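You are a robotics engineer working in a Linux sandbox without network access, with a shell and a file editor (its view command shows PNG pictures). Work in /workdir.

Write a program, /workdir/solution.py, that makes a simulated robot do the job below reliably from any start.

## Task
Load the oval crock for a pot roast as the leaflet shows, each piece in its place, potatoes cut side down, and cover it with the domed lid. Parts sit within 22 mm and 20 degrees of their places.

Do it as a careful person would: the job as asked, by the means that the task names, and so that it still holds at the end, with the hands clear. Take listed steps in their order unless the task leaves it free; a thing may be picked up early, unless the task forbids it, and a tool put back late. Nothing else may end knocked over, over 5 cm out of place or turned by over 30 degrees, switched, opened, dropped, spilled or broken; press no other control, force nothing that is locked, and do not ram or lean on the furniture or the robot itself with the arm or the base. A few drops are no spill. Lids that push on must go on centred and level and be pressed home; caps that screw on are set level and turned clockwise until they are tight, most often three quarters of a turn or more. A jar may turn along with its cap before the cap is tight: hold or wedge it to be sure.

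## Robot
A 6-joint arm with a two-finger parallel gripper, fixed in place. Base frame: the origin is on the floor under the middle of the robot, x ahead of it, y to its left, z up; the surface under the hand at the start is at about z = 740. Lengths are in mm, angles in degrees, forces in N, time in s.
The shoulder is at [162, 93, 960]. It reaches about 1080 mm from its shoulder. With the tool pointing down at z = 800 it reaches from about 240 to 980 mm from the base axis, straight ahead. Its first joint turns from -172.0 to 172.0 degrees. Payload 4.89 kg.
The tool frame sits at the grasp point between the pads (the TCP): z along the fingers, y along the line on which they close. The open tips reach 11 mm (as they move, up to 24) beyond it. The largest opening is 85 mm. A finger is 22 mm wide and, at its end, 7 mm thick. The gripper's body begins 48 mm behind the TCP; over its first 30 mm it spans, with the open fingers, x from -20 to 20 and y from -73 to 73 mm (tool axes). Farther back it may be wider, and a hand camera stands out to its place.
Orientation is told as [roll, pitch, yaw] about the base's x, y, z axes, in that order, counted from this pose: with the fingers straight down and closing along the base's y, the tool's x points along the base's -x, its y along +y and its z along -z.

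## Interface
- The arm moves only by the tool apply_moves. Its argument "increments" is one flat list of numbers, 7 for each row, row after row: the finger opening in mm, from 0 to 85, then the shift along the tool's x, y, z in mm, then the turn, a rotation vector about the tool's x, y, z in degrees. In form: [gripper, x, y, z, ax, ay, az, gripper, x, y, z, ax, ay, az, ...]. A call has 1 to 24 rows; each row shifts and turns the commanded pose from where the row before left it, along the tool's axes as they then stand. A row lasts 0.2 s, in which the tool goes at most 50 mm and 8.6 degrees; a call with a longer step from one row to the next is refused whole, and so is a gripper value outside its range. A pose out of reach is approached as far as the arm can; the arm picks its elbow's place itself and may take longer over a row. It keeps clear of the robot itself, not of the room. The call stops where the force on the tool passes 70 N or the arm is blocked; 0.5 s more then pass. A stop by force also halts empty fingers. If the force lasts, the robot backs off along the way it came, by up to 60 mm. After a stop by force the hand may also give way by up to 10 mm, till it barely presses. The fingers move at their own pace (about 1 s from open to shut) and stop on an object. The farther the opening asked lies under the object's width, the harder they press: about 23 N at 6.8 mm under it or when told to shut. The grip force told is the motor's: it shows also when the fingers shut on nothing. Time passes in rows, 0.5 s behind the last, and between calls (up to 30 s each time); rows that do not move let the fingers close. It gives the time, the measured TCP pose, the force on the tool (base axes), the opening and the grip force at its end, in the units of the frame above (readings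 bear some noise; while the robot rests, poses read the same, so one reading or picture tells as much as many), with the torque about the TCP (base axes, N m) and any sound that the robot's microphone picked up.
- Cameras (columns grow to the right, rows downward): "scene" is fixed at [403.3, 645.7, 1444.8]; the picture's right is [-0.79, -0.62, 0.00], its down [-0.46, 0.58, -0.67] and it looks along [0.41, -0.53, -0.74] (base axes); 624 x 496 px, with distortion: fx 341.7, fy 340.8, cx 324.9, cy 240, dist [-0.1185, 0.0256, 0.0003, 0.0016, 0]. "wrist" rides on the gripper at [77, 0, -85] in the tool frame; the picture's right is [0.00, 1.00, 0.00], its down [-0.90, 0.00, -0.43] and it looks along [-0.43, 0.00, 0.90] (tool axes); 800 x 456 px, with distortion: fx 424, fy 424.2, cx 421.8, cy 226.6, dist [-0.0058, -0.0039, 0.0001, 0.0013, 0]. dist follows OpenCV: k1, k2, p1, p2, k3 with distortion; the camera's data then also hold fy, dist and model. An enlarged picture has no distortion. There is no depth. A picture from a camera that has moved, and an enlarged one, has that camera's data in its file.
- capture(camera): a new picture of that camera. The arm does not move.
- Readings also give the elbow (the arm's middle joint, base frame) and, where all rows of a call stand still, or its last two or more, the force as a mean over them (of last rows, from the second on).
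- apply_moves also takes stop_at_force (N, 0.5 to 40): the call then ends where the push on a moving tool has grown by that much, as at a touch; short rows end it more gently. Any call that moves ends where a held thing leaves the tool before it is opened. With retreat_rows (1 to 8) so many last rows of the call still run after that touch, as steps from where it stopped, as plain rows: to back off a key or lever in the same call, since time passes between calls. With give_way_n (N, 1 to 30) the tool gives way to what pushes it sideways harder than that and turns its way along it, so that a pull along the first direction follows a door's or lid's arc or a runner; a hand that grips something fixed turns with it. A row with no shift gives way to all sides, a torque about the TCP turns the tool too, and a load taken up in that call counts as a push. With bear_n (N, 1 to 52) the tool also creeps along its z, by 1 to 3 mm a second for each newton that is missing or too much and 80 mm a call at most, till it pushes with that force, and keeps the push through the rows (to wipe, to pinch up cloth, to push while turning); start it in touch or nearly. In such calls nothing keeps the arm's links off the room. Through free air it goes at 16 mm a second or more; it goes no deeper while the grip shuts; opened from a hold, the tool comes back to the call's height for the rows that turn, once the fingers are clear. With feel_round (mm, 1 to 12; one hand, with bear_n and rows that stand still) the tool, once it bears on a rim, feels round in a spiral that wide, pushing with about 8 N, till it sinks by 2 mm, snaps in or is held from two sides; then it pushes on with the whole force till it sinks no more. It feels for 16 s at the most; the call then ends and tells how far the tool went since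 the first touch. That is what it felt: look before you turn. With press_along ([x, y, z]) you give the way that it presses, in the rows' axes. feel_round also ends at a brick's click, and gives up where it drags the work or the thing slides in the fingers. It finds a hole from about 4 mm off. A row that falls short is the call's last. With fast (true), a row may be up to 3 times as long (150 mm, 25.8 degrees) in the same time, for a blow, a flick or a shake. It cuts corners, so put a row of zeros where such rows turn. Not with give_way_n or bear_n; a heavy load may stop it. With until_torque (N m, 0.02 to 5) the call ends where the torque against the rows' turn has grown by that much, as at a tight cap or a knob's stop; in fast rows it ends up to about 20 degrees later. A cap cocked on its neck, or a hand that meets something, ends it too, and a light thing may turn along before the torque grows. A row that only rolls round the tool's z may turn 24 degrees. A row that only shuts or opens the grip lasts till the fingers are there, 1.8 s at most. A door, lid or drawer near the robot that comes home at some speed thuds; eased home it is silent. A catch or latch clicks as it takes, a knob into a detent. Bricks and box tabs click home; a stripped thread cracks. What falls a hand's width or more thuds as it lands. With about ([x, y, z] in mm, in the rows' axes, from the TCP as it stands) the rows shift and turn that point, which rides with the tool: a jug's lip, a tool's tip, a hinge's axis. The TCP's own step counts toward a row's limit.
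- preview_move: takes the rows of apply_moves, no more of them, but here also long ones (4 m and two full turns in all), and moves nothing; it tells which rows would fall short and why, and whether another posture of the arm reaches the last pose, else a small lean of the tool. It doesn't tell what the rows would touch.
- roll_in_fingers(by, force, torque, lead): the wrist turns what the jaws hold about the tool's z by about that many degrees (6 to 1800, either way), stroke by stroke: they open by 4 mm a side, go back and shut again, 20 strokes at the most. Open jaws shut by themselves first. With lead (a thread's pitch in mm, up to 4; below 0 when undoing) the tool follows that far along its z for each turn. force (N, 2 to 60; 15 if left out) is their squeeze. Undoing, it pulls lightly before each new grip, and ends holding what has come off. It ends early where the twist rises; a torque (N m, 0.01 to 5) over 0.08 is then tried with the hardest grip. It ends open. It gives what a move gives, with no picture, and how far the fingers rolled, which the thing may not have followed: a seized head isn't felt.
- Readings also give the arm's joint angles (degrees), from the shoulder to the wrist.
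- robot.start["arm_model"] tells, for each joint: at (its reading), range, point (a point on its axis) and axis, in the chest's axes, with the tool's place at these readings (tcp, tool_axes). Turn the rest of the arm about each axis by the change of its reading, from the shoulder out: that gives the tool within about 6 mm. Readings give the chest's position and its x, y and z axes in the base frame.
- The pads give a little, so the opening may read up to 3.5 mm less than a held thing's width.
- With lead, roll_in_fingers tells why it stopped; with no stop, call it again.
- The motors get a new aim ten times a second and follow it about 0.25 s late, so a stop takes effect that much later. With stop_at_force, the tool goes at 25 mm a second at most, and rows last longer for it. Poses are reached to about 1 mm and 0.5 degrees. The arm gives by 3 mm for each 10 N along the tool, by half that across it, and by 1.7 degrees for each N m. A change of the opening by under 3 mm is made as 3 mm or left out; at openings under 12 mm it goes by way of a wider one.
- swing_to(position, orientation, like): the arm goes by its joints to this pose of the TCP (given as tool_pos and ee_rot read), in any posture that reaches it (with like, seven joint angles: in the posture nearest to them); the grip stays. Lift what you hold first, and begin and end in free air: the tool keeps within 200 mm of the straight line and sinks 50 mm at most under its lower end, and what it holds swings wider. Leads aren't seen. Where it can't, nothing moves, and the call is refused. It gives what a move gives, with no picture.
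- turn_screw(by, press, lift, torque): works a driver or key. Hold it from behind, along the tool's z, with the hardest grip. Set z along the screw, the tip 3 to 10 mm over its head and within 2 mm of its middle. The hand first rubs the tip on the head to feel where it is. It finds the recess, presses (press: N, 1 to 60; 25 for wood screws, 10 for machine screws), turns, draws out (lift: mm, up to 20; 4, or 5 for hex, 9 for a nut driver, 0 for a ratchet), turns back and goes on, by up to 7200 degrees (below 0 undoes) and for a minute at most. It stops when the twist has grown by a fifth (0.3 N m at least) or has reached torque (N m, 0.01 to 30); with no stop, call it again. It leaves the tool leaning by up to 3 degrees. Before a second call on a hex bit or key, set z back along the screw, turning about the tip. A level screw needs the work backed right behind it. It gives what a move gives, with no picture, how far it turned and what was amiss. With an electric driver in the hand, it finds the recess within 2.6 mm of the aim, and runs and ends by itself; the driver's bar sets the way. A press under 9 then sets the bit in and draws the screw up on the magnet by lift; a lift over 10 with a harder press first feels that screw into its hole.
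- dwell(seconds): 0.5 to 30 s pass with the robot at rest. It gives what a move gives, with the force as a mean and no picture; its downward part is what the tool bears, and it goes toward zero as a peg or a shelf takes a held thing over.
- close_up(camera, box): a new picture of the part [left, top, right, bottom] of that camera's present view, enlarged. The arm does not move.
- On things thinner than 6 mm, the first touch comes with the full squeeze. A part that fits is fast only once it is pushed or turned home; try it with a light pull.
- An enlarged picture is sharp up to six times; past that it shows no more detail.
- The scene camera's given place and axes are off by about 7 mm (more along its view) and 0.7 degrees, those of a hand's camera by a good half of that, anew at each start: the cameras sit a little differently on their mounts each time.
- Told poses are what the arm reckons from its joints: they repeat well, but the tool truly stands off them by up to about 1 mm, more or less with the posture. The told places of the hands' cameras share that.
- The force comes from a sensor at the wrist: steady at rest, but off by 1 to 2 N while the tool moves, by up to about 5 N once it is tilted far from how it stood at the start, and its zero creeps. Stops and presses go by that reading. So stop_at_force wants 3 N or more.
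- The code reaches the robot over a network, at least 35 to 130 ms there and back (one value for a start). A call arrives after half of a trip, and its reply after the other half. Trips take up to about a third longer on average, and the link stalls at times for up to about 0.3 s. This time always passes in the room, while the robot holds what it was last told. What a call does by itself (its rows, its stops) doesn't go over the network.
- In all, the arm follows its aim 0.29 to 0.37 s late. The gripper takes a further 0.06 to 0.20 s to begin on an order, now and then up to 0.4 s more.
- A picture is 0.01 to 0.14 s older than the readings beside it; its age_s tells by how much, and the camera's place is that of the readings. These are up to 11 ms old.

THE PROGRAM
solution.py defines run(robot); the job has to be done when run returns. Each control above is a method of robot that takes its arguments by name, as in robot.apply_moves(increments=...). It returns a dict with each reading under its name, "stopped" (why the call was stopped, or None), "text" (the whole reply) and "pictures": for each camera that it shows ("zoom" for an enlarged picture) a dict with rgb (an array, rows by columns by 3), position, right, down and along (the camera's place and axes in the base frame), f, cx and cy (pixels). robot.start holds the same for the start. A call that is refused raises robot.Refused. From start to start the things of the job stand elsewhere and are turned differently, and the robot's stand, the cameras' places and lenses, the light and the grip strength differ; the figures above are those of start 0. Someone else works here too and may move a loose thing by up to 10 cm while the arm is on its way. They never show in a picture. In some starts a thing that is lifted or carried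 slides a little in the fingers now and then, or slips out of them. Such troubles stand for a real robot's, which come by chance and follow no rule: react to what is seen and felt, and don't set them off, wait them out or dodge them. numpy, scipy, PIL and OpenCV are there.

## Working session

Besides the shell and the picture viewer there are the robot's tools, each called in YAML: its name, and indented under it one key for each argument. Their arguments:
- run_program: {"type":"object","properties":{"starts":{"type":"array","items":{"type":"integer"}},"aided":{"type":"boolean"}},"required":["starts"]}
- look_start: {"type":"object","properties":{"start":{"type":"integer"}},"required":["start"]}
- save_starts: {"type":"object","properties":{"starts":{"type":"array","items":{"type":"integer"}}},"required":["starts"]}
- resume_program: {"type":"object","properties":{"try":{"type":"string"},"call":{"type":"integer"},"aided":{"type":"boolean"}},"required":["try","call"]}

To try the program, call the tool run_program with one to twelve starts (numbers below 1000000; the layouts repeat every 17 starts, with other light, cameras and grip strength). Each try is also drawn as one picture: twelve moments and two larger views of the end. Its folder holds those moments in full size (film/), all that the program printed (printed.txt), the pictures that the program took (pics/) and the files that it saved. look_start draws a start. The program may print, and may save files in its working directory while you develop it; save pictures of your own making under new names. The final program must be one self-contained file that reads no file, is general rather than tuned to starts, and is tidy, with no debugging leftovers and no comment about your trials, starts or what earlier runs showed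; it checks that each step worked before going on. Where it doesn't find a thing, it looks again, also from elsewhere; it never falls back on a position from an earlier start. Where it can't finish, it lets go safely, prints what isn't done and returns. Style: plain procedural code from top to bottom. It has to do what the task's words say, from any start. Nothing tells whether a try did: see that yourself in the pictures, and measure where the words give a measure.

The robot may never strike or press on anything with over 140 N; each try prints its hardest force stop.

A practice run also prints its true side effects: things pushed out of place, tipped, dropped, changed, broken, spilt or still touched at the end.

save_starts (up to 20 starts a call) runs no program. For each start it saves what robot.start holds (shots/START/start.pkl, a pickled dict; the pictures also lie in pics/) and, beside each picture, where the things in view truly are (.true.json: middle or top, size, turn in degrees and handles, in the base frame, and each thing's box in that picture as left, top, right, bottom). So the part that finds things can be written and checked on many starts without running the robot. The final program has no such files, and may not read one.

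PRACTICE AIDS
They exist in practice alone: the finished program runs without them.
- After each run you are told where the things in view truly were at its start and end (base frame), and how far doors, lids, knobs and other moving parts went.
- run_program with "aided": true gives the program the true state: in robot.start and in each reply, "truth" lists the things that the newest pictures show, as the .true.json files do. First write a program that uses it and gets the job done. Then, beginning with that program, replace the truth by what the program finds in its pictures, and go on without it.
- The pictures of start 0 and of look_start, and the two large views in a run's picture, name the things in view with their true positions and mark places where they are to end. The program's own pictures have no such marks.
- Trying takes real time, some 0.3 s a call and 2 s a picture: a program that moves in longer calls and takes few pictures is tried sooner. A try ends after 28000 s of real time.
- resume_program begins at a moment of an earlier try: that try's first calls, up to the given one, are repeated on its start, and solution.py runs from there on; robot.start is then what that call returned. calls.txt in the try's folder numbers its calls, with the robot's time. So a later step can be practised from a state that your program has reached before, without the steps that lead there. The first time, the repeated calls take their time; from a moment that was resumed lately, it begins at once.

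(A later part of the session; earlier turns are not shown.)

```bash
cd /workdir; cat src/a_head.py src/b_see.py
```

```text
"""Load the oval crock for a pot roast as its leaflet shows, and cover it.

Things are found with the hand camera, by fitting the outline of each one's known shape to
several pictures. Grips and set-downs are chosen among many tool orientations, by the arm's
reach and by the room that the hand has over a height map of the table.
Lengths are in mm and angles in degrees. A pose is [x, y, z, roll, pitch, yaw].
"""
from functools import lru_cache

import cv2
import numpy as np
from scipy import ndimage
from scipy.spatial import ConvexHull
from scipy.spatial.transform import Rotation

TABLE = 740.0
FLOOR = TABLE + 6                      # the crock's floor
SEAT = TABLE + 60                      # where the lid rests on it
UP = np.array([0.0, 0.0, 1.0])

# The leaflet's steps: each kind's places as (along, across, turn), from the crock's middle.
STEPS = {
    "onion": [(0, 0, 0), (-61, 0, 0), (61, 0, 0)],
    "roast": [(0, 0, 0)],
    "potato": [(u, side * v, 0) for u, v in ((0, 80), (-88, 61), (88, 61)) for side in (1, -1)],
    "carrot": [(u, v, 0) for u in (-46, 46) for v in (-79.5, 79.5)],
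    "celery": [(-115.5, 0, 90), (115.5, 0, 90)],
    "herbs": [(0, 0, 90)],
    "butter": [(-45, 0, 0), (45, 0, 0)],
    "lid": [(0, 0, 0)],
}
ON_ROAST = ("herbs", "butter")
# How a piece may come to lie after a fall: its kind, and how far it has rolled about its own x.
TUMBLES = {"upturned potato": ("potato", 180), "upended potato": ("potato", 90), "upturned celery": ("celery", 180),
           "rolled carrot": ("carrot", 90), "rolled herbs": ("herbs", 90), "upended butter": ("butter", 90)}
# The turn after which a thing looks the same; round ones are left out.
PERIODS = {"roast": 180, "celery": 180, "herbs": 180, "butter": 90, "lid": 180,
           "upended potato": 360, "upturned celery": 180, "rolled carrot": 180, "rolled herbs": 180, "upended butter": 180}


# ---------------------------------------------------------------- geometry

def unit(v):
    return v / np.maximum(np.linalg.norm(v, axis=-1, keepdims=True), 1e-9)


def turn(vector):
    return Rotation.from_rotvec(vector, degrees=True).as_matrix()


def heading(axes):
    return np.degrees(np.arctan2(axes[..., 1, 0], axes[..., 0, 0]))


def angle_of(cosine):
    return np.degrees(np.arccos(np.clip(cosine, -1, 1)))


def wrap(angle, period=360):
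    return (angle + period / 2) % period - period / 2


def lathe(profile, longer=0.0, count=32):
    """Points of a round or oval body, from the (radius, height) pairs of its profile."""
    a = np.linspace(0, 2 * np.pi, count, endpoint=False)
    return np.vstack([np.c_[(r + longer) * np.cos(a), r * np.sin(a), np.full(count, z)] for r, z in profile])


def slab(length, width, heights, corner=0.5):
    """Points of a rectangle with round corners, at each of the heights."""
    a = np.radians(np.arange(7.5, 360, 15))
    x = np.sign(np.cos(a)) * (length / 2 - corner) + corner * np.cos(a)
    y = np.sign(np.sin(a)) * (width / 2 - corner) + corner * np.sin(a)
    return np.vstack([np.c_[x, y, np.full(len(a), z)] for z in heights])


def loaf(stations, width, height, power=1.0):
    """Points of a body along x, from (x, relative size) pairs; a power under 1 makes it squarer."""
    a = np.linspace(0, 2 * np.pi, 24, endpoint=False)
    y, z = (np.sign(c) * np.abs(c) ** power / 2 for c in (np.cos(a), np.sin(a)))
    return np.vstack([np.c_[np.full(len(a), side * x), s * width * y, s * height * z]
                      for x, s in stations for side in (-1, 1)])


DOME = np.radians(np.arange(0, 91, 15))
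ARCH = np.radians(np.arange(0, 181, 20))
SHAPES = {
    "onion": lathe([(27.3, -8), (27.3, 8)]),
    "roast": loaf([(10, 1), (35, .97), (58, .88), (76, .72), (86, .5), (91, .2)], 69, 58, .8),
    "potato": lathe([(20.7, -11.5), *zip(20.7 * np.cos(DOME), 20.7 * np.sin(DOME) - 9.2)]),
    "carrot": lathe([(15.6, -10), (15.6, 7), (12.5, 10)]),
    "celery": np.array([[x, 13.3 * np.cos(a), 16 * np.sin(a) - 8] for x in (-26, 26) for a in ARCH]),
    "herbs": loaf([(19, 1), (28, .6)], 22, 15),
    "butter": slab(28, 28, (-7, 7)),
    "lid": lathe([(138.5, -43.5), (138.5, -36), (105, -16), (60, -1), (20, 4)], 27.5, 64),
    "knob": lathe([(20, -7), (20, 5), (17, 8)]),
    "crock": lathe([(122, -36), (148.3, 26), (148.3, 31.7)], 29.5, 64),
    "board": slab(390, 300, (-5, 5), 15),
    "tray": slab(280, 110, (-5, 5), 15),
    "leaflet": np.array([[x, y + .55 * z, z] for x in (-215, 215) for y in (0, 3) for z in (0, 265)]),
}
SHAPES.update({name: SHAPES[kind] @ turn([roll, 0, 0]).T for name, (kind, roll) in TUMBLES.items()})
# The edges that the camera sees best, where these are not the shape's own outline.
OUTLINES = {
    "lid": lathe([(138.5, -43.5), (138.5, -38)], 27.5, 64),
    "leaflet": np.array([[x, .55 * z, z] for x in (-215, 215) for z in (0, 130)]),
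    "upturned potato": lathe([(19.3, 11.5)]),
}
# The room that a thing takes, where that is more than its shape.
SOLIDS = {
    "crock": lathe([(124, -36), (149, 24), (149, 35)], 29, 64),
    "handles": slab(428, 94, (22, 32), 15),
    "lid": np.vstack([SHAPES["lid"], SHAPES["knob"] + (0, 0, 35.5)]),
}
# Mixes of the channels (red, warm, light) in which a thing stands out from what lies round it.
MIXES = {
    "onion": [(-1.5, -1, .3)],
    "roast": [(-.6, 0, 0), (.3, .5, 0)],
    "potato": [(.6, 0, 0), (-.6, 0, 0)],
    "carrot": [(.3, .4, 0)],
    "celery": [(-.6, 0, 0)],
    "herbs": [(-.9, 0, 0)],
    "butter": [(-1.2, 0, 0)],
    "lid": [(0, -1, 0), (0, 0, .3)],
    "knob": [(0, -.5, -.15)],
    "crock": [(0, -.5, -.15)],
    "board": [(-1, -.7, .25)],
    "tray": [(.5, 0, 0)],
    "leaflet": [(0, -.7, .2)],
    "upturned potato": [(-1.5, -1, .3)],
    "upended potato": [(.6, 0, 0), (-.6, 0, 0), (-1.5, -1, .3)],
    "upturned celery": [(-.6, 0, 0)],
    "rolled carrot": [(.3, .4, 0)],
    "rolled herbs": [(-.9, 0, 0)],
    "upended butter": [(-1.2, 0, 0)],
}
PALE = ("onion", "upturned potato")  # in the dark crock, these stand out by their light alone


def new_thing(kind, centre, yaw=0.0):
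    return {"kind": kind, "centre": np.array(centre, float), "axes": turn(yaw * UP), "views": [], "quality": 0.0}


def points_of(thing, shapes=SHAPES):
    return thing["centre"] + (shapes if thing["kind"] in shapes else SHAPES)[thing["kind"]] @ thing["axes"].T


def family(kind):
    return TUMBLES.get(kind, (kind,))[0]


def lean_of(thing):
    return angle_of(thing["axes"][2, 2])


def inside(crock, point):
    """Whether the point lies within the crock's flaring wall, or over it."""
    u, v, z = (point - crock["centre"]) @ crock["axes"]
    radius = 133 + .36 * z
    return np.hypot(u / (radius + 29), v / radius) < 1


def half_height(kind):
    return -SHAPES[kind][:, 2].min()


# ---------------------------------------------------------------- the hand

CAMERA = np.array([77.0, 0.0, -85.0])  # in the tool's frame


def tip_reach(gap):
    """How far the fingertips stand beyond the TCP at this opening."""
    return np.sqrt(57.5 ** 2 - (gap / 2 - 5.5) ** 2) - 33.3


def bar(a, b, radius, half_width, spacing):
    """Surface points of a finger link between two (y, z) points of the tool's frame."""
    line = np.linspace(a, b, int(np.linalg.norm(np.subtract(b, a)) / spacing) + 2)
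    across = np.linspace(-half_width, half_width, int(2 * half_width / spacing) + 2)
    side = radius * unit(line[-1] - line[0])[::-1] * (1, -1)
    ends = radius * unit(line[-1] - line[0])
    rim = np.vstack([line + side, line - side, line[0] - ends, line[-1] + ends])
    return np.array([[x, y, z] for x in across for y, z in rim])


def finger_parts(gap):
    """The convex parts of both fingers, each as points in the tool's frame; the pads come first."""
    face, tip = gap / 2, tip_reach(gap)
    joint = np.array([face + 7.7, tip - 44.5])
    heel = joint + (18, -6.5)
    swing = np.radians(40) - np.arcsin((face - 5.5) / 57.5)
    knuckle = np.array([30.6 + 32 * np.cos(swing - .19), -83.7 + 32 * np.sin(swing - .19)])
    pad = np.array([[x, face + y, tip - z] for x in (-11, -4, 4, 11) for y in (0, 7) for z in (0, 5, 11, 19, 28, 37)])
    parts = [pad, bar((face + 6, tip - 14), joint + (6, 4), 4, 8, 8), bar(joint, heel, 6, 13, 9),
             bar((13.2, -77.7), joint, 6, 19.5, 13), bar(heel, knuckle, 6, 14, 13)]
    return [part * (1, side, 1) for part in parts for side in (1, -1)]


BODY = np.vstack([
    slab(30, 60, (-64,), 10), lathe([(38, -100), (38, -140), (45, -185), (60, -240)], count=16),
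    [[x, y, z] for x in (-62, -45) for y in (-15, 0, 15) for z in (-80, -120)],
    np.array([[x, y, z] for x in (-17, 0, 17) for y in (-17, 0, 17) for z in (2, -30)]) @ turn([0, -25.5, 0]).T + CAMERA])


# ---------------------------------------------------------------- pictures

def camera_of(view):
    """The camera's true place and axes (as rows), by what is known of its mount."""
    mount = view["mount"]
    return view["position"] + mount[:3] @ view["axes"], turn(mount[3:]).T @ view["axes"]


def project(view, points):
    """Pixels of points in the base frame; those behind or far beside the camera land outside."""
    position, axes = camera_of(view)
    local = (points - position) @ axes.T
    depth = np.maximum(local[..., 2], 1)
    x, y = np.clip(local[..., 0] / depth, -1.6, 1.6), np.clip(local[..., 1] / depth, -1.6, 1.6)
    k1, k2, p1, p2, k3 = view["dist"]
    r = x * x + y * y
    scale = 1 + r * (k1 + r * (k2 + r * k3))
    return np.stack([view["f"] * (x * scale + 2 * p1 * x * y + p2 * (r + 2 * x * x)) + view["cx"],
                     view["fy"] * (y * scale + p1 * (r + 2 * y * y) + 2 * p2 * x * y) + view["cy"]], -1)


def cover(view, mask, points, value):
    cv2.fillConvexPoly(mask, cv2.convexHull(np.round(project(view, points)).astype(np.int32)), value)


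def make_view(picture, pose, gap, mount):
    """A picture as channels (red, warm, light), with a mask of where the fingers do not hide it.

    Wood, greys, sun and shade differ in "warm" and "light" alone, so "red" shows just the food.
    """
    view = {key: np.array(picture[key], float) for key in ("position", "f", "fy", "cx", "cy", "dist")}
    view["axes"] = unit(np.array([picture["right"], picture["down"], picture["along"]], float))
    view["mount"] = mount
    r, g, b = cv2.split(np.log(cv2.GaussianBlur(picture["rgb"].astype(np.float32), (0, 0), 1.0) + 8))
    view["channels"] = cv2.merge([(r - g) - .66 * (g - b), .5 * (r - g) + .75 * (g - b), (r + g + b) / 3])
    free = np.ones(r.shape, np.uint8)
    for part in finger_parts(gap):
        cover(view, free, pose[:3] + part @ tool_axes(pose[3:]).T, 0)
    view["free"] = cv2.erode(free, np.ones((15, 15), np.uint8) if mount.any() else np.ones((35, 35), np.uint8))
    return view


def sample(image, pixels):
    pixels = pixels.astype(np.float32)
    return cv2.remap(image, pixels[..., 0], pixels[..., 1], cv2.INTER_LINEAR, borderValue=0)


def hidden(crock, points, eye):
    """Which of a piece's points the crock's wall or handles hide from the eye."""
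    level = crock["centre"][2] + 30
    crossings = points + (eye - points) * (level - points[:, 2:]) / (eye[2] - points[:, 2:])
    u, v, _ = np.abs((crossings - crock["centre"]) @ crock["axes"]).T
    if inside(crock, points.mean(0)):
        return (points[:, 2] < level) & (np.hypot(u / 166, v / 138) > 1)
    return (points[:, 2] < level) & ((np.hypot(u / 181, v / 152) < 1) | (np.abs(np.maximum(u - 208, v - 40)) < 9))


def edge_points(thing, view, span):
    """Seek the thing's outline in a view, up to `span` to either side of where it is expected.

    Gives, for each visible outline point: the point, its outward normal, how far out the edge
    lies from it, and the edge's strength from 0 to 1.
    """
    eye, axes = camera_of(view)
    corners = points_of(thing, OUTLINES)
    corners = corners[(corners - eye) @ axes[2] > 30]
    if len(corners) < 3:
        return np.zeros((0, 3)), np.zeros((0, 3)), np.zeros(0), np.zeros(0)
    local = (corners - eye) @ axes.T
    ring = corners[cv2.convexHull((500 * local[:, :2] / local[:, 2:]).astype(np.float32), returnPoints=False)[:, 0]]
    sides = np.roll(ring, -1, 0) - ring
    lengths = np.linalg.norm(np.cross(sides, unit(ring - eye)), axis=1) + 1e-6
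    ends = np.cumsum(lengths)
    count = int(np.clip(ends[-1] / 4, 40, 200))
    at = (np.arange(count) + .5) * ends[-1] / count
    side = np.searchsorted(ends, at)
    points = ring[side] + sides[side] * (1 - (ends[side] - at) / lengths[side])[:, None]
    normals = unit(np.cross(sides[side], points - eye))
    normals *= np.sign(((points - ring.mean(0)) * normals).sum(1))[:, None]

    step = max(np.linalg.norm(points - eye, axis=1).min() / view["f"], span / 12, .4)
    offsets = step * np.arange(-int(span / step) - 3, int(span / step) + 4)
    pixels = project(view, points[:, None] + offsets[:, None] * normals[:, None])
    seen = sample(view["free"], pixels)[:, np.abs(offsets) < 3.5 * step].all(1)
    mixes, bleed = MIXES[thing["kind"]], 0
    if thing["kind"] in COLOURS:
        seen &= ~hidden(view["world"]["crock"], points, eye)
        bleed = 1.6  # blur carries the brighter side's colour over the edge
    if thing["kind"] in PALE and inside(view["world"]["crock"], thing["centre"]):
        mixes, bleed = mixes + [(0, 0, .3)], .7
    elif thing["kind"] == "onion":  # its side is the colour of wood, so only its upper rim counts
        seen &= (points - thing["centre"]) @ thing["axes"][:, 2] > 7
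    channels = sample(view["channels"], pixels)
    profile = channels @ np.transpose(mixes)
    drop = (profile[:, :-4] + profile[:, 1:-3] - profile[:, 3:-1] - profile[:, 4:]).max(2) / 2
    drop *= ndimage.minimum_filter1d(sample(view["free"], pixels), 5, axis=1)[:, 2:-2]
    offsets = offsets[2:-2]
    best = 1 + (drop * np.exp(-.4 * (offsets / span) ** 2))[:, 1:-1].argmax(1)
    before, peak, after = (drop[np.arange(count), best + i] for i in (-1, 0, 1))
    shift = offsets[best] + step * np.clip(.5 * (after - before) / np.maximum(2 * peak - before - after, 1e-6), -1, 1)
    inner, outer = (channels[np.arange(count), np.clip(best + i, 0, len(offsets) + 3), 2] for i in (-1, 5))
    shift -= bleed * (inner - outer) * np.linalg.norm(points - eye, axis=1) / view["f"]
    strength = np.clip((peak - .03) / .05, 0, 1)
    return points[seen], normals[seen], shift[seen], strength[seen]


def equations(thing, view, span):
    """Weighted linear equations for a small shift and turn of the thing, and of the camera."""
    points, normals, shift, strength = edge_points(thing, view, span)
    eye, axes = camera_of(view)
    noise = .5 + np.linalg.norm(points - eye, axis=1) / 300
    weight = np.sqrt(strength / (1 + (shift / (.35 * span)) ** 2)) / noise / 2
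    of_thing = np.c_[normals, np.radians(np.cross(points - thing["centre"], normals))]
    of_camera = -np.c_[normals @ axes.T, np.radians(np.cross(points - eye, normals)) @ axes.T]
    return of_thing * weight[:, None], of_camera * weight[:, None], shift * weight


def nudge(thing, change):
    thing["centre"] = thing["centre"] + change[:3]
    thing["axes"] = turn(change[3:]) @ thing["axes"]


def support(thing, view):
    """How many outline points the view shows, and the share of them that lie on an edge.

    Where one piece meets another, no edge need show.
    """
    points, normals, shift, strength = edge_points(thing, view, 5)
    slack = 1.5 + np.linalg.norm(thing["centre"] - view["position"]) / 400
    shares = strength / (1 + (shift / slack) ** 4)
    if thing["kind"] in COLOURS and len(points):
        neighbours = np.zeros(view["free"].shape, np.uint8)
        for other in view["world"]["things"]:
            if other["kind"] in COLOURS and 14 < np.linalg.norm(other["centre"] - thing["centre"]) < 70:
                cover(view, neighbours, points_of(other), 1)
        shares = np.maximum(shares, .6 * sample(neighbours, project(view, points + 3 * normals)[None])[0])
    return len(points), float(shares.sum() / max(len(points), 1))


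# How far a fit may stray: x, y, z and the turns about them.
FLAT = np.array([30, 30, .05, .02, .02, 20])
FREE = np.array([20, 20, 8, 12, 12, 25])


def fit(thing, views, freedom, spans=(12, 9, 6, 4, 3, 3)):
    """A copy of the thing, moved so that its outline meets the edges in the views."""
    thing, moved = dict(thing), np.zeros(6)
    for span in spans:
        matrix, vector = np.diag(freedom ** -2.0), -moved * freedom ** -2.0
        for view in views:
            rows, _, shift = equations(thing, view, span)
            matrix, vector = matrix + rows.T @ rows, vector + rows.T @ shift
        change = np.linalg.solve(matrix, vector)
        nudge(thing, change)
        moved += change
    counts, shares = np.reshape([support(thing, view) for view in views], (-1, 2)).T
    thing["quality"] = float(counts @ shares / max(counts.sum(), 30))
    thing["views"] = [view for view, count, share in zip(views, counts, shares) if count >= 15 and share > .4]
    return thing


def calibrate(things, mount):
    """Find how the camera sits on its mount, so that all views of each thing agree."""
    for span in (9, 7, 5, 4, 3, 3):
        hold = np.array([2.5, 2.5, 7, .4, .4, .4]) ** -2.0
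        matrix, vector, parts = np.diag(hold), -mount * hold, []
        for thing in things:
            rows, camera, shift = map(np.concatenate, zip(*[equations(thing, view, span) for view in thing["views"]]))
            freedom = FREE if thing["kind"] in COLOURS else FLAT
            own = np.linalg.solve(rows.T @ rows + np.diag(freedom ** -2.0), rows.T @ np.c_[camera, shift])
            rest = camera.T @ (np.c_[camera, shift] - rows @ own)
            matrix, vector = matrix + rest[:, :6], vector + rest[:, 6]
            parts.append(own)
        change = np.linalg.solve(matrix, vector)
        mount += change
        for thing, own in zip(things, parts):
            nudge(thing, own[:, 6] - own[:, :6] @ change)


# ---------------------------------------------------------------- finding things

def top_view(views, points):
    """The channels at a grid of points, averaged over the views, and where any view shows them."""
    total, weights = np.zeros(points.shape, np.float32), np.zeros(points.shape[:2], np.float32)
    for view in views:
        pixels = project(view, points)
        down = np.maximum(unit(view["position"] - points)[..., 2], 0)
        weight = (ndimage.uniform_filter(sample(view["free"], pixels).astype(np.float32), 7) ** 8
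                  * sample(view["free"], pixels) * down ** 8).astype(np.float32)
        total += weight[..., None] * sample(view["channels"], pixels)
        weights += weight
    return total / np.maximum(weights, 1e-9)[..., None], weights > 1e-4


def grid_round(centre, reach, cell, height):
    x, y = np.meshgrid(*(np.arange(c - reach, c + reach, cell) for c in centre[:2]))
    return np.dstack([x, y, np.full(x.shape, height)])


def find_large(kind, views, centre, reach, yaws, cell=6.0):
    """Slide a large thing's outline over the table, and fit it from where it matches best."""
    corners = OUTLINES.get(kind, SHAPES[kind])
    level = corners[np.abs(corners[:, 0]) > np.abs(corners[:, 0]).max() - .1, 2].mean() * (kind != "leaflet")
    size = int(np.abs(corners[:, :2]).max() * 1.3 / cell) + 5
    grid = grid_round(centre, reach + size * cell, cell, centre[2] + level)
    tops = [top_view([view], grid) for view in views]
    patterns = []
    for yaw in yaws:
        filled = np.zeros((2 * size + 1, 2 * size + 1), np.float32)
        cv2.fillConvexPoly(filled, cv2.convexHull(np.int32((corners @ turn(yaw * UP).T)[:, :2] / cell + size + .5)), 1)
        patterns.append(np.dstack(np.gradient(ndimage.gaussian_filter(filled, 1))))
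    fits = []
    for mix in MIXES[kind]:
        slopes, shown = np.zeros(grid.shape[:2] + (2,), np.float32), np.zeros(grid.shape[:2], np.float32)
        for channels, seen in tops:
            slope = np.dstack(np.gradient(ndimage.gaussian_filter(channels @ np.float32(mix), 1)))
            seen = ndimage.binary_erosion(seen, iterations=2)
            slopes += seen[..., None] * slope / (np.linalg.norm(slope, axis=2, keepdims=True) + .02)
            shown += seen
        slopes /= np.maximum(shown, 1)[..., None]
        starts = []
        for yaw, pattern in zip(yaws, patterns):
            _, best, _, (column, row) = cv2.minMaxLoc(cv2.matchTemplate(slopes, pattern, cv2.TM_CCORR))
            starts.append((-best, yaw, *grid[row + size, column + size, :2]))
        fits += [fit(new_thing(kind, [x, y, centre[2]], yaw), views, FLAT, (16, 12, 9, 6, 4, 4))
                 for _, yaw, x, y in sorted(starts)[:3]]
    return max(fits, key=lambda thing: thing["quality"])


# For each small piece: the ranges of its hue and its warmth, how much of the warmth counts
# as hue, and the radii of a disc that it mostly fills and of a ring that passes round it.
COLOURS = {
    "onion": ((-.17, 0), (-.15, .5), 0, 20, 35),
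    "potato": ((.25, .62), (-.1, .62), 0, 14, 28),
    "carrot": ((.52, 1.5), (.55, 2), .9, 11, 24),
    "celery": ((-.8, -.25), (0, .75), 0, 17, 36),
    "herbs": ((-.45, -.1), (0, .75), 0, 17, 37),
    "butter": ((-.38, -.1), (.1, .68), 0, 10, 27),
    "upturned potato": ((-.2, 0), (-.1, .5), 0, 13, 28),
    "upended potato": ((.2, .62), (-.1, .62), 0, 9, 26),
    "upturned celery": ((-.8, -.25), (0, .75), 0, 17, 36),
    "rolled carrot": ((.52, 1.5), (.55, 2), .9, 9, 25),
    "rolled herbs": ((-.45, -.1), (0, .75), 0, 13, 37),
    "upended butter": ((-.38, -.1), (.1, .68), 0, 6, 24),
}


def has_colour(kind, channels):
    hues, warmths, share = COLOURS[kind][:3]
    warm = channels[..., 1] + .6 * share * np.maximum(channels[..., 2] - 4.8, 0)  # glare pales a warm colour
    hue = channels[..., 0] + share * warm
    return (hues[0] < hue) & (hue < hues[1]) & (warmths[0] < warm) & (warm < warmths[1])


def coloured_as(kind, piece):
    """Whether a fitted outline is filled with the kind's colour. A potato on its edge shows its cut side too."""
    outline = points_of(piece, OUTLINES)
    core = .55 * outline + .45 * outline.mean(0)
    colours = [np.zeros((0, 3))]
    for view in piece["views"]:
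        pixels = project(view, core)[None]
        colours.append(sample(view["channels"], pixels)[sample(view["free"], pixels) > 0])
    colours = np.vstack(colours)
    return len(colours) > len(core) / 2 and has_colour(kind, colours).mean() > (.2 if kind == "upended potato" else .45)


def spots(kind, grid, channels, seen):
    """Places in a top view that have the piece's colour and stand out on nearly all sides."""
    inner, outer = COLOURS[kind][3:]
    cell = grid[0, 1, 0] - grid[0, 0, 0]
    disc = cv2.getStructuringElement(cv2.MORPH_ELLIPSE, (2 * int(inner / cell) + 1,) * 2).astype(np.float32)
    within = cv2.filter2D(channels, -1, disc / disc.sum())
    mix = np.float32(MIXES[kind][0])
    around = ndimage.gaussian_filter(channels @ mix, 2.5 / cell)
    steps = [within @ mix - np.roll(around, np.int32(np.round(outer / cell * np.array([np.sin(a), np.cos(a)]))), (0, 1))
             for a in np.radians(np.arange(0, 360, 30))]
    steps = np.abs(steps) if kind == "potato" else np.array(steps)
    score = np.sort(steps, axis=0)[3:8].mean(0) * ndimage.binary_erosion(seen, disc) * has_colour(kind, within)
    score = ndimage.gaussian_filter(score, 2 / cell)
    peaks = (score == ndimage.maximum_filter(score, int(30 / cell))) & (score > .05)
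    return grid[peaks][np.argsort(-score[peaks])][:20]
```

```bash
cd /workdir; cat src/c_arm.py src/d_plan.py
```

```text
# ---------------------------------------------------------------- the arm

SHOULDER = np.array([60.0, 0.0, 960.0])  # on the first joint's axis
FOLD, STRETCH = 150.0, 815.0             # the least and most from shoulder to wrist


def tool_axes(angles):
    return Rotation.from_euler("xyz", angles, degrees=True).as_matrix() * (-1, 1, -1)


def posture(position, axes):
    """For tool poses: the wrist's (outward, upward) place from the shoulder, and joints 1, 5 and 6."""
    x, z = axes[..., 0], axes[..., 2]
    hub = position - 242 * z - SHOULDER
    swing = np.arctan2(hub[..., 1], hub[..., 0]) - np.arcsin(134 / np.maximum(np.hypot(hub[..., 0], hub[..., 1]), 135))
    side = np.stack([-np.sin(swing), np.cos(swing), 0 * swing], -1)
    link = unit(np.cross(side, z))
    wrist = hub + 100 * link
    outward = wrist[..., 0] * np.cos(swing) + wrist[..., 1] * np.sin(swing)
    roll = np.arctan2((x * np.cross(z, link)).sum(-1), (x * link).sum(-1))
    return outward, wrist[..., 2], np.degrees(swing), angle_of((side * z).sum(-1)), np.degrees(roll)


def reachable(position, axes, margin=0.0):
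    outward, upward, _, bend, roll = posture(position, axes)
    stretch = np.hypot(outward, upward)
    return ((FOLD + margin < stretch) & (stretch < STRETCH - margin) & (outward > 90)
            & (upward > np.where(outward > 760, -115, -65)) & (np.abs(bend - 90) < 58) & (np.abs(roll) < 168))


def unwrapped(pose):
    """The same pose, with the yaw that the last joint's range gives it."""
    pose = np.array(pose, float)
    _, _, swing, _, roll = posture(pose[:3], tool_axes(pose[3:]))
    pose[5] += 360 * np.round((swing - roll - pose[5]) / 360)
    return pose


def pose_of(position, axes):
    return unwrapped([*position, *Rotation.from_matrix(axes * (-1, 1, -1)).as_euler("xyz", degrees=True)])


def raised(pose, shift):
    return pose + np.r_[shift, 0, 0, 0]


def within_reach(path):
    """The path, drawn in or pushed out where the arm could not follow it."""
    path, axes = path.copy(), tool_axes(path[:, 3:])
    for _ in range(4):
        outward, upward, swing, _, _ = posture(path[:, :3], axes)
        least, most = (np.sqrt(np.maximum(stretch ** 2 - upward ** 2, 90 ** 2)) for stretch in (FOLD, STRETCH))
        change = np.clip(outward, least, most) - outward
        path[:, :2] += change[:, None] * np.c_[np.cos(np.radians(swing)), np.sin(np.radians(swing))]
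    return path


def paced(path, step):
    """The path's poses after its first, spaced for rows of at most `step` and a matching turn."""
    axes = tool_axes(path[:, 3:])
    turns = angle_of(((axes[1:] * axes[:-1]).sum((1, 2)) - 1) / 2)
    efforts = np.maximum(np.linalg.norm(np.diff(path[:, :3], axis=0), axis=1) / step, turns / min(8, step / 4.5))
    total = np.r_[0, np.cumsum(efforts + 1e-6)]
    at = np.linspace(0, total[-1], int(total[-1]) + 2)[1:]
    return np.transpose([np.interp(at, total, column) for column in path.T])


def note(world, reply):
    world["pose"] = unwrapped([*reply["tool_pos"], *reply["ee_rot"]])
    world["gap"], world["squeeze"] = reply["finger_gap"], reply["gripper_force"]
    return reply


def follow(world, poses, **guard):
    """Pass through the poses, one to a row. Gives why the move stopped early, or None."""
    poses = np.vstack([world["pose"], poses])
    axes = tool_axes(poses[:, 3:])
    shifts = np.einsum("nij,ni->nj", axes[:-1], np.diff(poses[:, :3], axis=0))
    turns = Rotation.from_matrix(axes[:-1].transpose(0, 2, 1) @ axes[1:]).as_rotvec(degrees=True)
    rows = np.c_[np.full(len(shifts), world["opening"]), shifts, turns]
    for first in range(0, len(rows), 24):
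        reply = note(world, world["robot"].apply_moves(increments=rows[first:first + 24].ravel().tolist(), **guard))
        if reply["stopped"]:
            if "left the tool" in reply["stopped"]:
                world["held"] = None
            return reply["stopped"]
    return None


def go_straight(world, goal, step, **guard):
    return follow(world, paced(within_reach(np.linspace(world["pose"], goal, 12)), step), **guard)


def set_fingers(world, opening):
    world["opening"] = float(np.clip(opening, 0, 85))
    follow(world, [world["pose"]] * 2)


# ---------------------------------------------------------------- the height map

CELL = 2.0
CORNER = np.array([-200.0, -1200.0])
CELLS = np.array([800, 1250])
PLUMB = np.zeros(3)


def cell_of(points):
    return np.clip((points[..., :2] - CORNER) / CELL + .5, 0, CELLS - 1).astype(np.int32)


def height_at(heights, points):
    cells = cell_of(points)
    return heights[cells[..., 0], cells[..., 1]]


@lru_cache(maxsize=100)
def relief(kind, placing):
    """The top of a thing as a patch of the map: its cells and their heights."""
    centre, axes = np.array(placing[:3]), np.reshape(placing[3:], (3, 3))
    points = points_of({"kind": kind, "centre": centre, "axes": axes}, SOLIDS)
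    cells = tuple(slice(low, high + 1) for low, high in zip(cell_of(points.min(0)), cell_of(points.max(0))))
    x, y = CORNER[:, None, None] + CELL * np.mgrid[cells]
    top, bottom = np.full(x.shape, np.inf), np.full(x.shape, -np.inf)
    for a, b, c, d in np.unique(ConvexHull(points - centre).equations.round(5), axis=0):
        level = centre[2] - (a * (x - centre[0]) + b * (y - centre[1]) + d) / (max(c, 1e-3) if c >= 0 else c)
        top, bottom = (np.minimum(top, level), bottom) if c >= 0 else (top, np.maximum(bottom, level))
    top[top < bottom] = 0
    if kind in ("crock", "handles"):
        u, v = np.moveaxis(np.dstack([x - centre[0], y - centre[1]]) @ axes[:2, :2], 2, 0)
        top = np.minimum(top, FLOOR + 5 * np.maximum(np.hypot(u * 118 / 146, v) - 116, 0))
    return cells, top


def sheared(points, slant):
    """Points as they line up along a slant, given as the sideways run for each mm of height."""
    return points - (points[..., 2:] - TABLE) * slant


def height_map(things, slant=PLUMB):
    heights = np.full(CELLS, TABLE, np.float32)
    for thing in things:
        placing = (*sheared(thing["centre"], slant), *(thing["axes"] - np.outer(slant, thing["axes"][2])).ravel())
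        for part in [thing["kind"]] + ["handles"] * (thing["kind"] == "crock"):
            cells, top = relief(part, placing)
            heights[cells] = np.maximum(heights[cells], top)
    return heights


def widened(heights, radius):
    return cv2.dilate(heights, cv2.getStructuringElement(cv2.MORPH_ELLIPSE, (2 * int(radius / CELL) + 1,) * 2))


def others(world, thing):
    return [other for other in world["things"] if other is not thing]


def obstacles(world, but=None, slant=PLUMB):
    """The height map of all but one thing. Beyond the work area, unknown things may stand."""
    heights = height_map(others(world, but), slant)
    return np.maximum(heights, np.float32(TABLE + 60 * (world["outside"] > 60)))


def mark_work_area(world):
    """Note how far each cell lies outside (or, below 0, inside) the area that the things span."""
    corners = cell_of(np.vstack([points_of(thing) for thing in world["things"]]))
    area = world.setdefault("area", np.zeros(CELLS, np.uint8))
    cv2.fillConvexPoly(area, cv2.convexHull(corners[:, ::-1].copy()), 1)
    world["outside"] = CELL * (cv2.distanceTransform(1 - area, cv2.DIST_L2, 5) - cv2.distanceTransform(area, cv2.DIST_L2, 5))


def past_bounds(world, positions, axes, margin):
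    """How far the wrist comes within the margin of the work area's ends and back, where walls may stand."""
    wrist = positions - 242 * axes[..., 2] - world["origin"]
    u, v = wrist @ np.cross(UP, world["away"]), wrist @ world["away"]
    return np.maximum(np.maximum(np.abs(u + 40) - 640, v - 380) + margin, 0)


def levels_under(thing, heights, share):
    """The heights under the thing, out to that share of its size."""
    spread = np.linspace(0, share, 4)[:, None, None] * (points_of(thing) - thing["centre"])
    return height_at(heights, thing["centre"] + spread)


def set_on(thing, level):
    """A copy of the thing whose lowest point lies at that level."""
    return dict(thing, centre=thing["centre"] + (level - points_of(thing)[:, 2].min()) * UP)


# ---------------------------------------------------------------- choosing how to hold

# The hand's orientations as [roll, pitch, yaw] in a piece's own frame.
HOLDS = np.array([[roll, pitch, yaw] for roll in (-15, -8, 0, 8, 15) for pitch in range(-75, 76, 5)
                  for yaw in np.arange(0, 360, 7.5)])
HOLD_AXES = tool_axes(HOLDS)
# For each kind: its widths across and along (0: not to be gripped so), the level of the fingertips
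# from its middle, how much higher they may be, how far it may lean when it is set down, and the
# least squeeze that holds it.
GRIPS = {
    "onion": (55, 55, -6.5, 7, 17, 4),
    "roast": (67, 0, -13, 3, 6, 16),
    "potato": (41, 41, -10.3, 7, 17, 8),
    "carrot": (31, 31, -8, 9, 17, 8),
    "celery": (26, 51, -6.5, 6, 17, 3),
    "herbs": (23, 57, -6, 6, 11, 3),
    "butter": (28, 28, -5.2, 6, 11, .65),
    "lid": (40, 40, 20, 0, 1, 18),
    "upturned potato": (41, 41, -4.5, 5, 56, 8),
    "upended potato": (23, 41, -10, 8, 36, 8),
    "upturned celery": (26, 51, -6.5, 6, 51, 3),
    "rolled carrot": (20, 31, -11, 8, 26, 8),
    "rolled herbs": (15, 57, -7, 6, 26, 3),
    "upended butter": (0, 28, -10, 8, 26, .65),
}
RELEASE = 6.0  # how far over a thing's width the fingers open to let go


def approach_to(piece, slant):
    """From a grip to where the hand takes its last look: just over the piece, or clear of the crock."""
    return 75 * (UP + slant) if slant.any() else 45 * unit(piece["axes"][:, 2] + UP)


def slants_to(world, piece):
    """The slants along which the hand may come: straight down, and in under the crock's rim or handle."""
    crock = world["crock"]
    overhung = (height_at(widened(height_map([crock]), 8), points_of(piece)) > piece["centre"][2] + 30).any()
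    if piece["kind"] not in COLOURS or inside(crock, piece["centre"]) or not overhung:
        return [PLUMB]
    outward = unit((piece["centre"] - crock["centre"]) * (1, 1, 0))
    return [PLUMB] + [run * turn(angle * UP) @ outward for run in (.55, 1.1) for angle in range(-60, 61, 15)]


def rate_holds(world, piece, heights, spare, gripping, slant=PLUMB):
    """Rate each hold of the piece where it stands, with the fingers open by `spare` more than it.

    The hand comes down along the slant, for which the heights are mapped.
    Gives the costs (infinite where a hold cannot be), the TCP's places and the widths gripped.
    """
    across, along, level, slack = GRIPS[piece["kind"]][:4]
    widths = np.where(np.abs(wrap(HOLDS[:, 2], 180)) < 45, across, along)
    allowed, skews = widths > 0, 0
    if piece["kind"] in PERIODS and piece["kind"] != "lid":
        skews = np.abs(wrap(HOLDS[:, 2], 90))
        yields = piece["kind"] in TUMBLES and family(piece["kind"]) != "butter" and spare > 10
        allowed &= skews < (8 if not gripping else 16 if yields else 1)
    x, y, z = HOLD_AXES.transpose(2, 0, 1)
    tips = tip_reach(widths - 2)
    local = -(tips - 8)[:, None] * z
    local[:, 2] = level - tips * z[:, 2] + 11 * np.abs(x[:, 2]) + (widths / 2 + 7) * np.abs(y[:, 2])
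    positions, axes = piece["centre"] + local @ piece["axes"].T, piece["axes"] @ HOLD_AXES
    allowed &= reachable(positions, axes, -2) & reachable(positions + approach_to(piece, slant), axes, -8)
    allowed &= np.abs(axes[..., 1] @ slant) < .12
    if gripping:  # both fingers have to meet the piece
        allowed &= widths * np.abs(y[:, 2]) < 2 * half_height(piece["kind"]) - 7

    needs = np.full((4, len(HOLDS)), 99.0)
    maps = [widened(heights, radius) for radius in (0, 2, 4, 8)]
    for width in set(widths[allowed]):
        group = allowed & (widths == width)
        hand = np.vstack([BODY, *finger_parts(min(width + spare, 85)), *finger_parts(width - 2)[:2]])
        points = (positions[group, None] + hand @ axes[group].transpose(0, 2, 1)).astype(np.float32)
        cells = cell_of(sheared(points, slant) if slant.any() else points)
        needs[:, group] = [(wide[cells[..., 0], cells[..., 1]] - points[..., 2]).max(1) for wide in maps]
    lifts = np.clip(needs[1] + 1, 0, gripping * slack / (1 + np.linalg.norm(slant)))
    outward, upward, _, _, roll = posture(positions, axes)
    costs = (.04 * np.abs(HOLDS[:, 1]) + (.6 if gripping else .1) * np.abs(HOLDS[:, 0]) + .7 * (lifts + gripping * skews)
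             + np.array([8, 8, 4, 2]) @ np.clip((needs - lifts) / 4, 0, 1)
             + .003 * np.abs(roll) + .4 * np.maximum(np.hypot(outward, upward) - STRETCH + 10, 0)
             + .03 * np.maximum(-65 - upward, 0) + .1 * past_bounds(world, positions, axes, 40))
    for pose in world["failed"]:
        near = np.linalg.norm(positions - pose[:3], axis=1) < 20
        costs += 8 * near * (angle_of(np.abs(axes[..., 1] @ tool_axes(pose[3:])[:, 1])) < 20)
    costs[needs[0] - lifts > 2] = np.inf
    return costs, positions + lifts[:, None] * (UP + slant), widths


def best_pair(kind, righting, grips, releases):
    """The cheapest pair of holds that sets the piece down level and turned right: (cost, grip, release).

    In righting a tumbled piece, the holds differ by its roll.
    """
    roll, limit, count = (TUMBLES[kind][1], GRIPS[kind][4], 4000) if righting else (0, min(GRIPS[kind][4], 17), 2000)
    first, second = (np.argsort(costs)[:min(np.isfinite(costs).sum(), count)] for costs in (grips, releases))
    if not len(first) or not len(second):
        return np.inf, None, None
    cosine = np.float32(turn([roll, 0, 0])[:, 2] @ HOLD_AXES[first]) @ np.float32(HOLD_AXES[second, 2].T)
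    lean = angle_of(np.abs(cosine) if family(kind) in ("carrot", "herbs", "butter") else cosine) * min(17 / limit, 1)
    costs = grips[first, None] + releases[second] + np.where(lean > min(limit, 17), np.inf, .1 * lean + .01 * lean ** 2)
    if kind in PERIODS and not righting:
        twist = np.abs(wrap(HOLDS[first, 2, None] - HOLDS[second, 2], PERIODS[kind]))
        costs += np.where(twist > (1 if kind in ("lid", "roast") else 8), np.inf, .6 * twist)
    i, j = np.unravel_index(costs.argmin(), costs.shape)
    return costs[i, j], first[i], second[j]


def roomiest(target, heights):
    """The target, shifted a little if its neighbours crowd it."""
    shifts = np.array([[x, y, 0] for x in range(-10, 11, 2) for y in range(-10, 11, 2) if x * x + y * y <= 100])
    points = points_of(target) + shifts[:, None]
    costs = .25 * np.linalg.norm(shifts, axis=1)
    for radius, weight in ((0, 6), (2, 3), (4, 1.5), (6, .8)):
        costs += weight * np.clip((height_at(widened(heights, radius), points) - points[..., 2]).max(1) / 3, 0, 1)
    return dict(target, centre=target["centre"] + shifts[costs.argmin()])


def free_spot(world, piece):
    """A flat, open spot within easy reach, where a piece can be set down and gripped anew."""
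    heights = height_map(others(world, piece))
    flat = (widened(heights, 2) + widened(-heights, 2) < 1) & (heights < TABLE + 12) & (np.abs(heights - FLOOR) > 1)
    room = CELL * cv2.distanceTransform(np.uint8(flat & (world["outside"] < 0)), cv2.DIST_L2, 5)
    x, y = CORNER[:, None, None] + CELL * np.indices(CELLS)
    score = (np.minimum(room, 60) - .2 * np.maximum(np.abs(np.hypot(x - SHOULDER[0], y) - 600) - 150, 0)
             - .02 * np.hypot(x - piece["centre"][0], y - piece["centre"][1]))
    best = np.unravel_index(score.argmax(), CELLS)
    return np.array([x[best], y[best], heights[best]])


# ---------------------------------------------------------------- getting about

def carried(world):
    """The held thing as it now stands."""
    held, axes = world["held"], tool_axes(world["pose"][3:])
    return dict(held, centre=world["pose"][:3] + axes @ held["centre"], axes=axes @ held["axes"])


def take_in_hand(world, thing):
    axes = tool_axes(world["pose"][3:])
    world["held"] = dict(thing, centre=(thing["centre"] - world["pose"][:3]) @ axes, axes=axes.T @ thing["axes"])


def clear_levels(world, path, heights):
    """The least height of the TCP at each pose for the hand and its load to pass over the map."""
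    bulk = [BODY, *finger_parts(world["gap"]), *finger_parts(world["opening"])]
    bulk = np.vstack(bulk + ([points_of(world["held"])] if world["held"] else []))
    points = path[:, None, :3] + bulk @ tool_axes(path[:, 3:]).transpose(0, 2, 1)
    return path[:, 2] + (height_at(heights, points) - points[..., 2]).max(1) + 18


def route(world, goal):
    """A path from over the hand to over the goal that arches over all that stands between."""
    heights = widened(obstacles(world), 16)
    share = np.linspace(0, 1, 60)
    routes = []
    for bow in (0, 70, 150, 250):
        line = np.linspace(world["pose"], goal, len(share))
        if np.abs(line[:, 4]).max() > 52:  # a steep hand stands upright to turn round
            line[:, 3:] = np.transpose([np.interp(share, (0, 1 / 3, 2 / 3, 1), (a, i * a, i * b, b))
                                        for a, b, i in zip(line[0, 3:], goal[3:], (0, 0, 1))])
        line[:, :2] -= bow * np.sin(np.pi * share)[:, None] * unit(line[:, :2] - SHOULDER[:2])
        path = within_reach(line)
        for _ in range(3):
            levels = np.maximum(path[:, 2], clear_levels(world, path, heights))
            line[:, 2] = np.minimum(np.maximum.accumulate(levels), np.maximum.accumulate(levels[::-1])[::-1])
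            line[:, 2] = ndimage.uniform_filter1d(ndimage.maximum_filter1d(line[:, 2], 7), 7, mode="nearest")
            path = within_reach(line)
        routes.append((path[:, 2].max() + .3 * bow, bow, path))
    return min(routes)[2]


def travel(world, goal, stay_high=False):
    """Go up, over and down to the goal, or only to over it. Gives whether the hand got there."""
    path = route(world, goal)
    step = 30 if world["held"] else 45
    legs = [np.linspace(world["pose"], path[0], 8), path] + ([] if stay_high else [np.linspace(path[-1], goal, 8)])
    poses = [paced(np.vstack([leg[:1], within_reach(leg[1:])]), step) for leg in legs]
    stopped = follow(world, np.vstack([np.vstack([leg, leg[-1:]]) for leg in poses]))
    return not stopped and np.linalg.norm(world["pose"][:3] - poses[-1][-1, :3]) < 12


GAZES = np.array([[roll, pitch, yaw] for roll in range(-20, 21, 10) for pitch in range(-55, 56, 5)
                  for yaw in range(0, 360, 10)], float)


def gaze_pose(world, point, distance, sight=-UP, across=None):
    """A pose from which the camera sees the point between and before the fingers.

    It looks as nearly along `sight` as the arm allows, with the picture's width along `across`.
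    """
    axes = tool_axes(GAZES)
    rays = axes @ unit(np.array([-.32, 0, .95]))
    positions = point - distance * rays - axes @ CAMERA
    roll = posture(positions, axes)[4]
    roll_now = posture(world["pose"][:3], tool_axes(world["pose"][3:]))[4]
    costs = angle_of(rays @ unit(sight)) + .2 * np.abs(GAZES[:, 0]) + .03 * np.abs(roll - roll_now) + .03 * np.abs(roll)
    if across is not None:
        costs += .15 * angle_of(np.abs(axes[..., 1] @ across))
    costs += 1e3 * ~reachable(positions, axes, 18) + past_bounds(world, positions, axes, 110)
    best = np.argsort(costs)[:300]
    poses = np.c_[positions, GAZES][best]
    blocked = clear_levels(world, poses, widened(obstacles(world), 30)) > poses[:, 2]
    return unwrapped(poses[(costs[best] + 200 * blocked).argmin()])


def snap(world):
    picture = world["robot"].capture(camera="wrist")["pictures"]["wrist"]
    return dict(make_view(picture, world["pose"], world["gap"], world["mount"]), world=world)


def look_at(world, point, distance, sight=-UP, across=None):
    if not world["held"]:
        world["opening"] = 85.0
    travel(world, gaze_pose(world, point, distance, sight, across))
    return snap(world)
```

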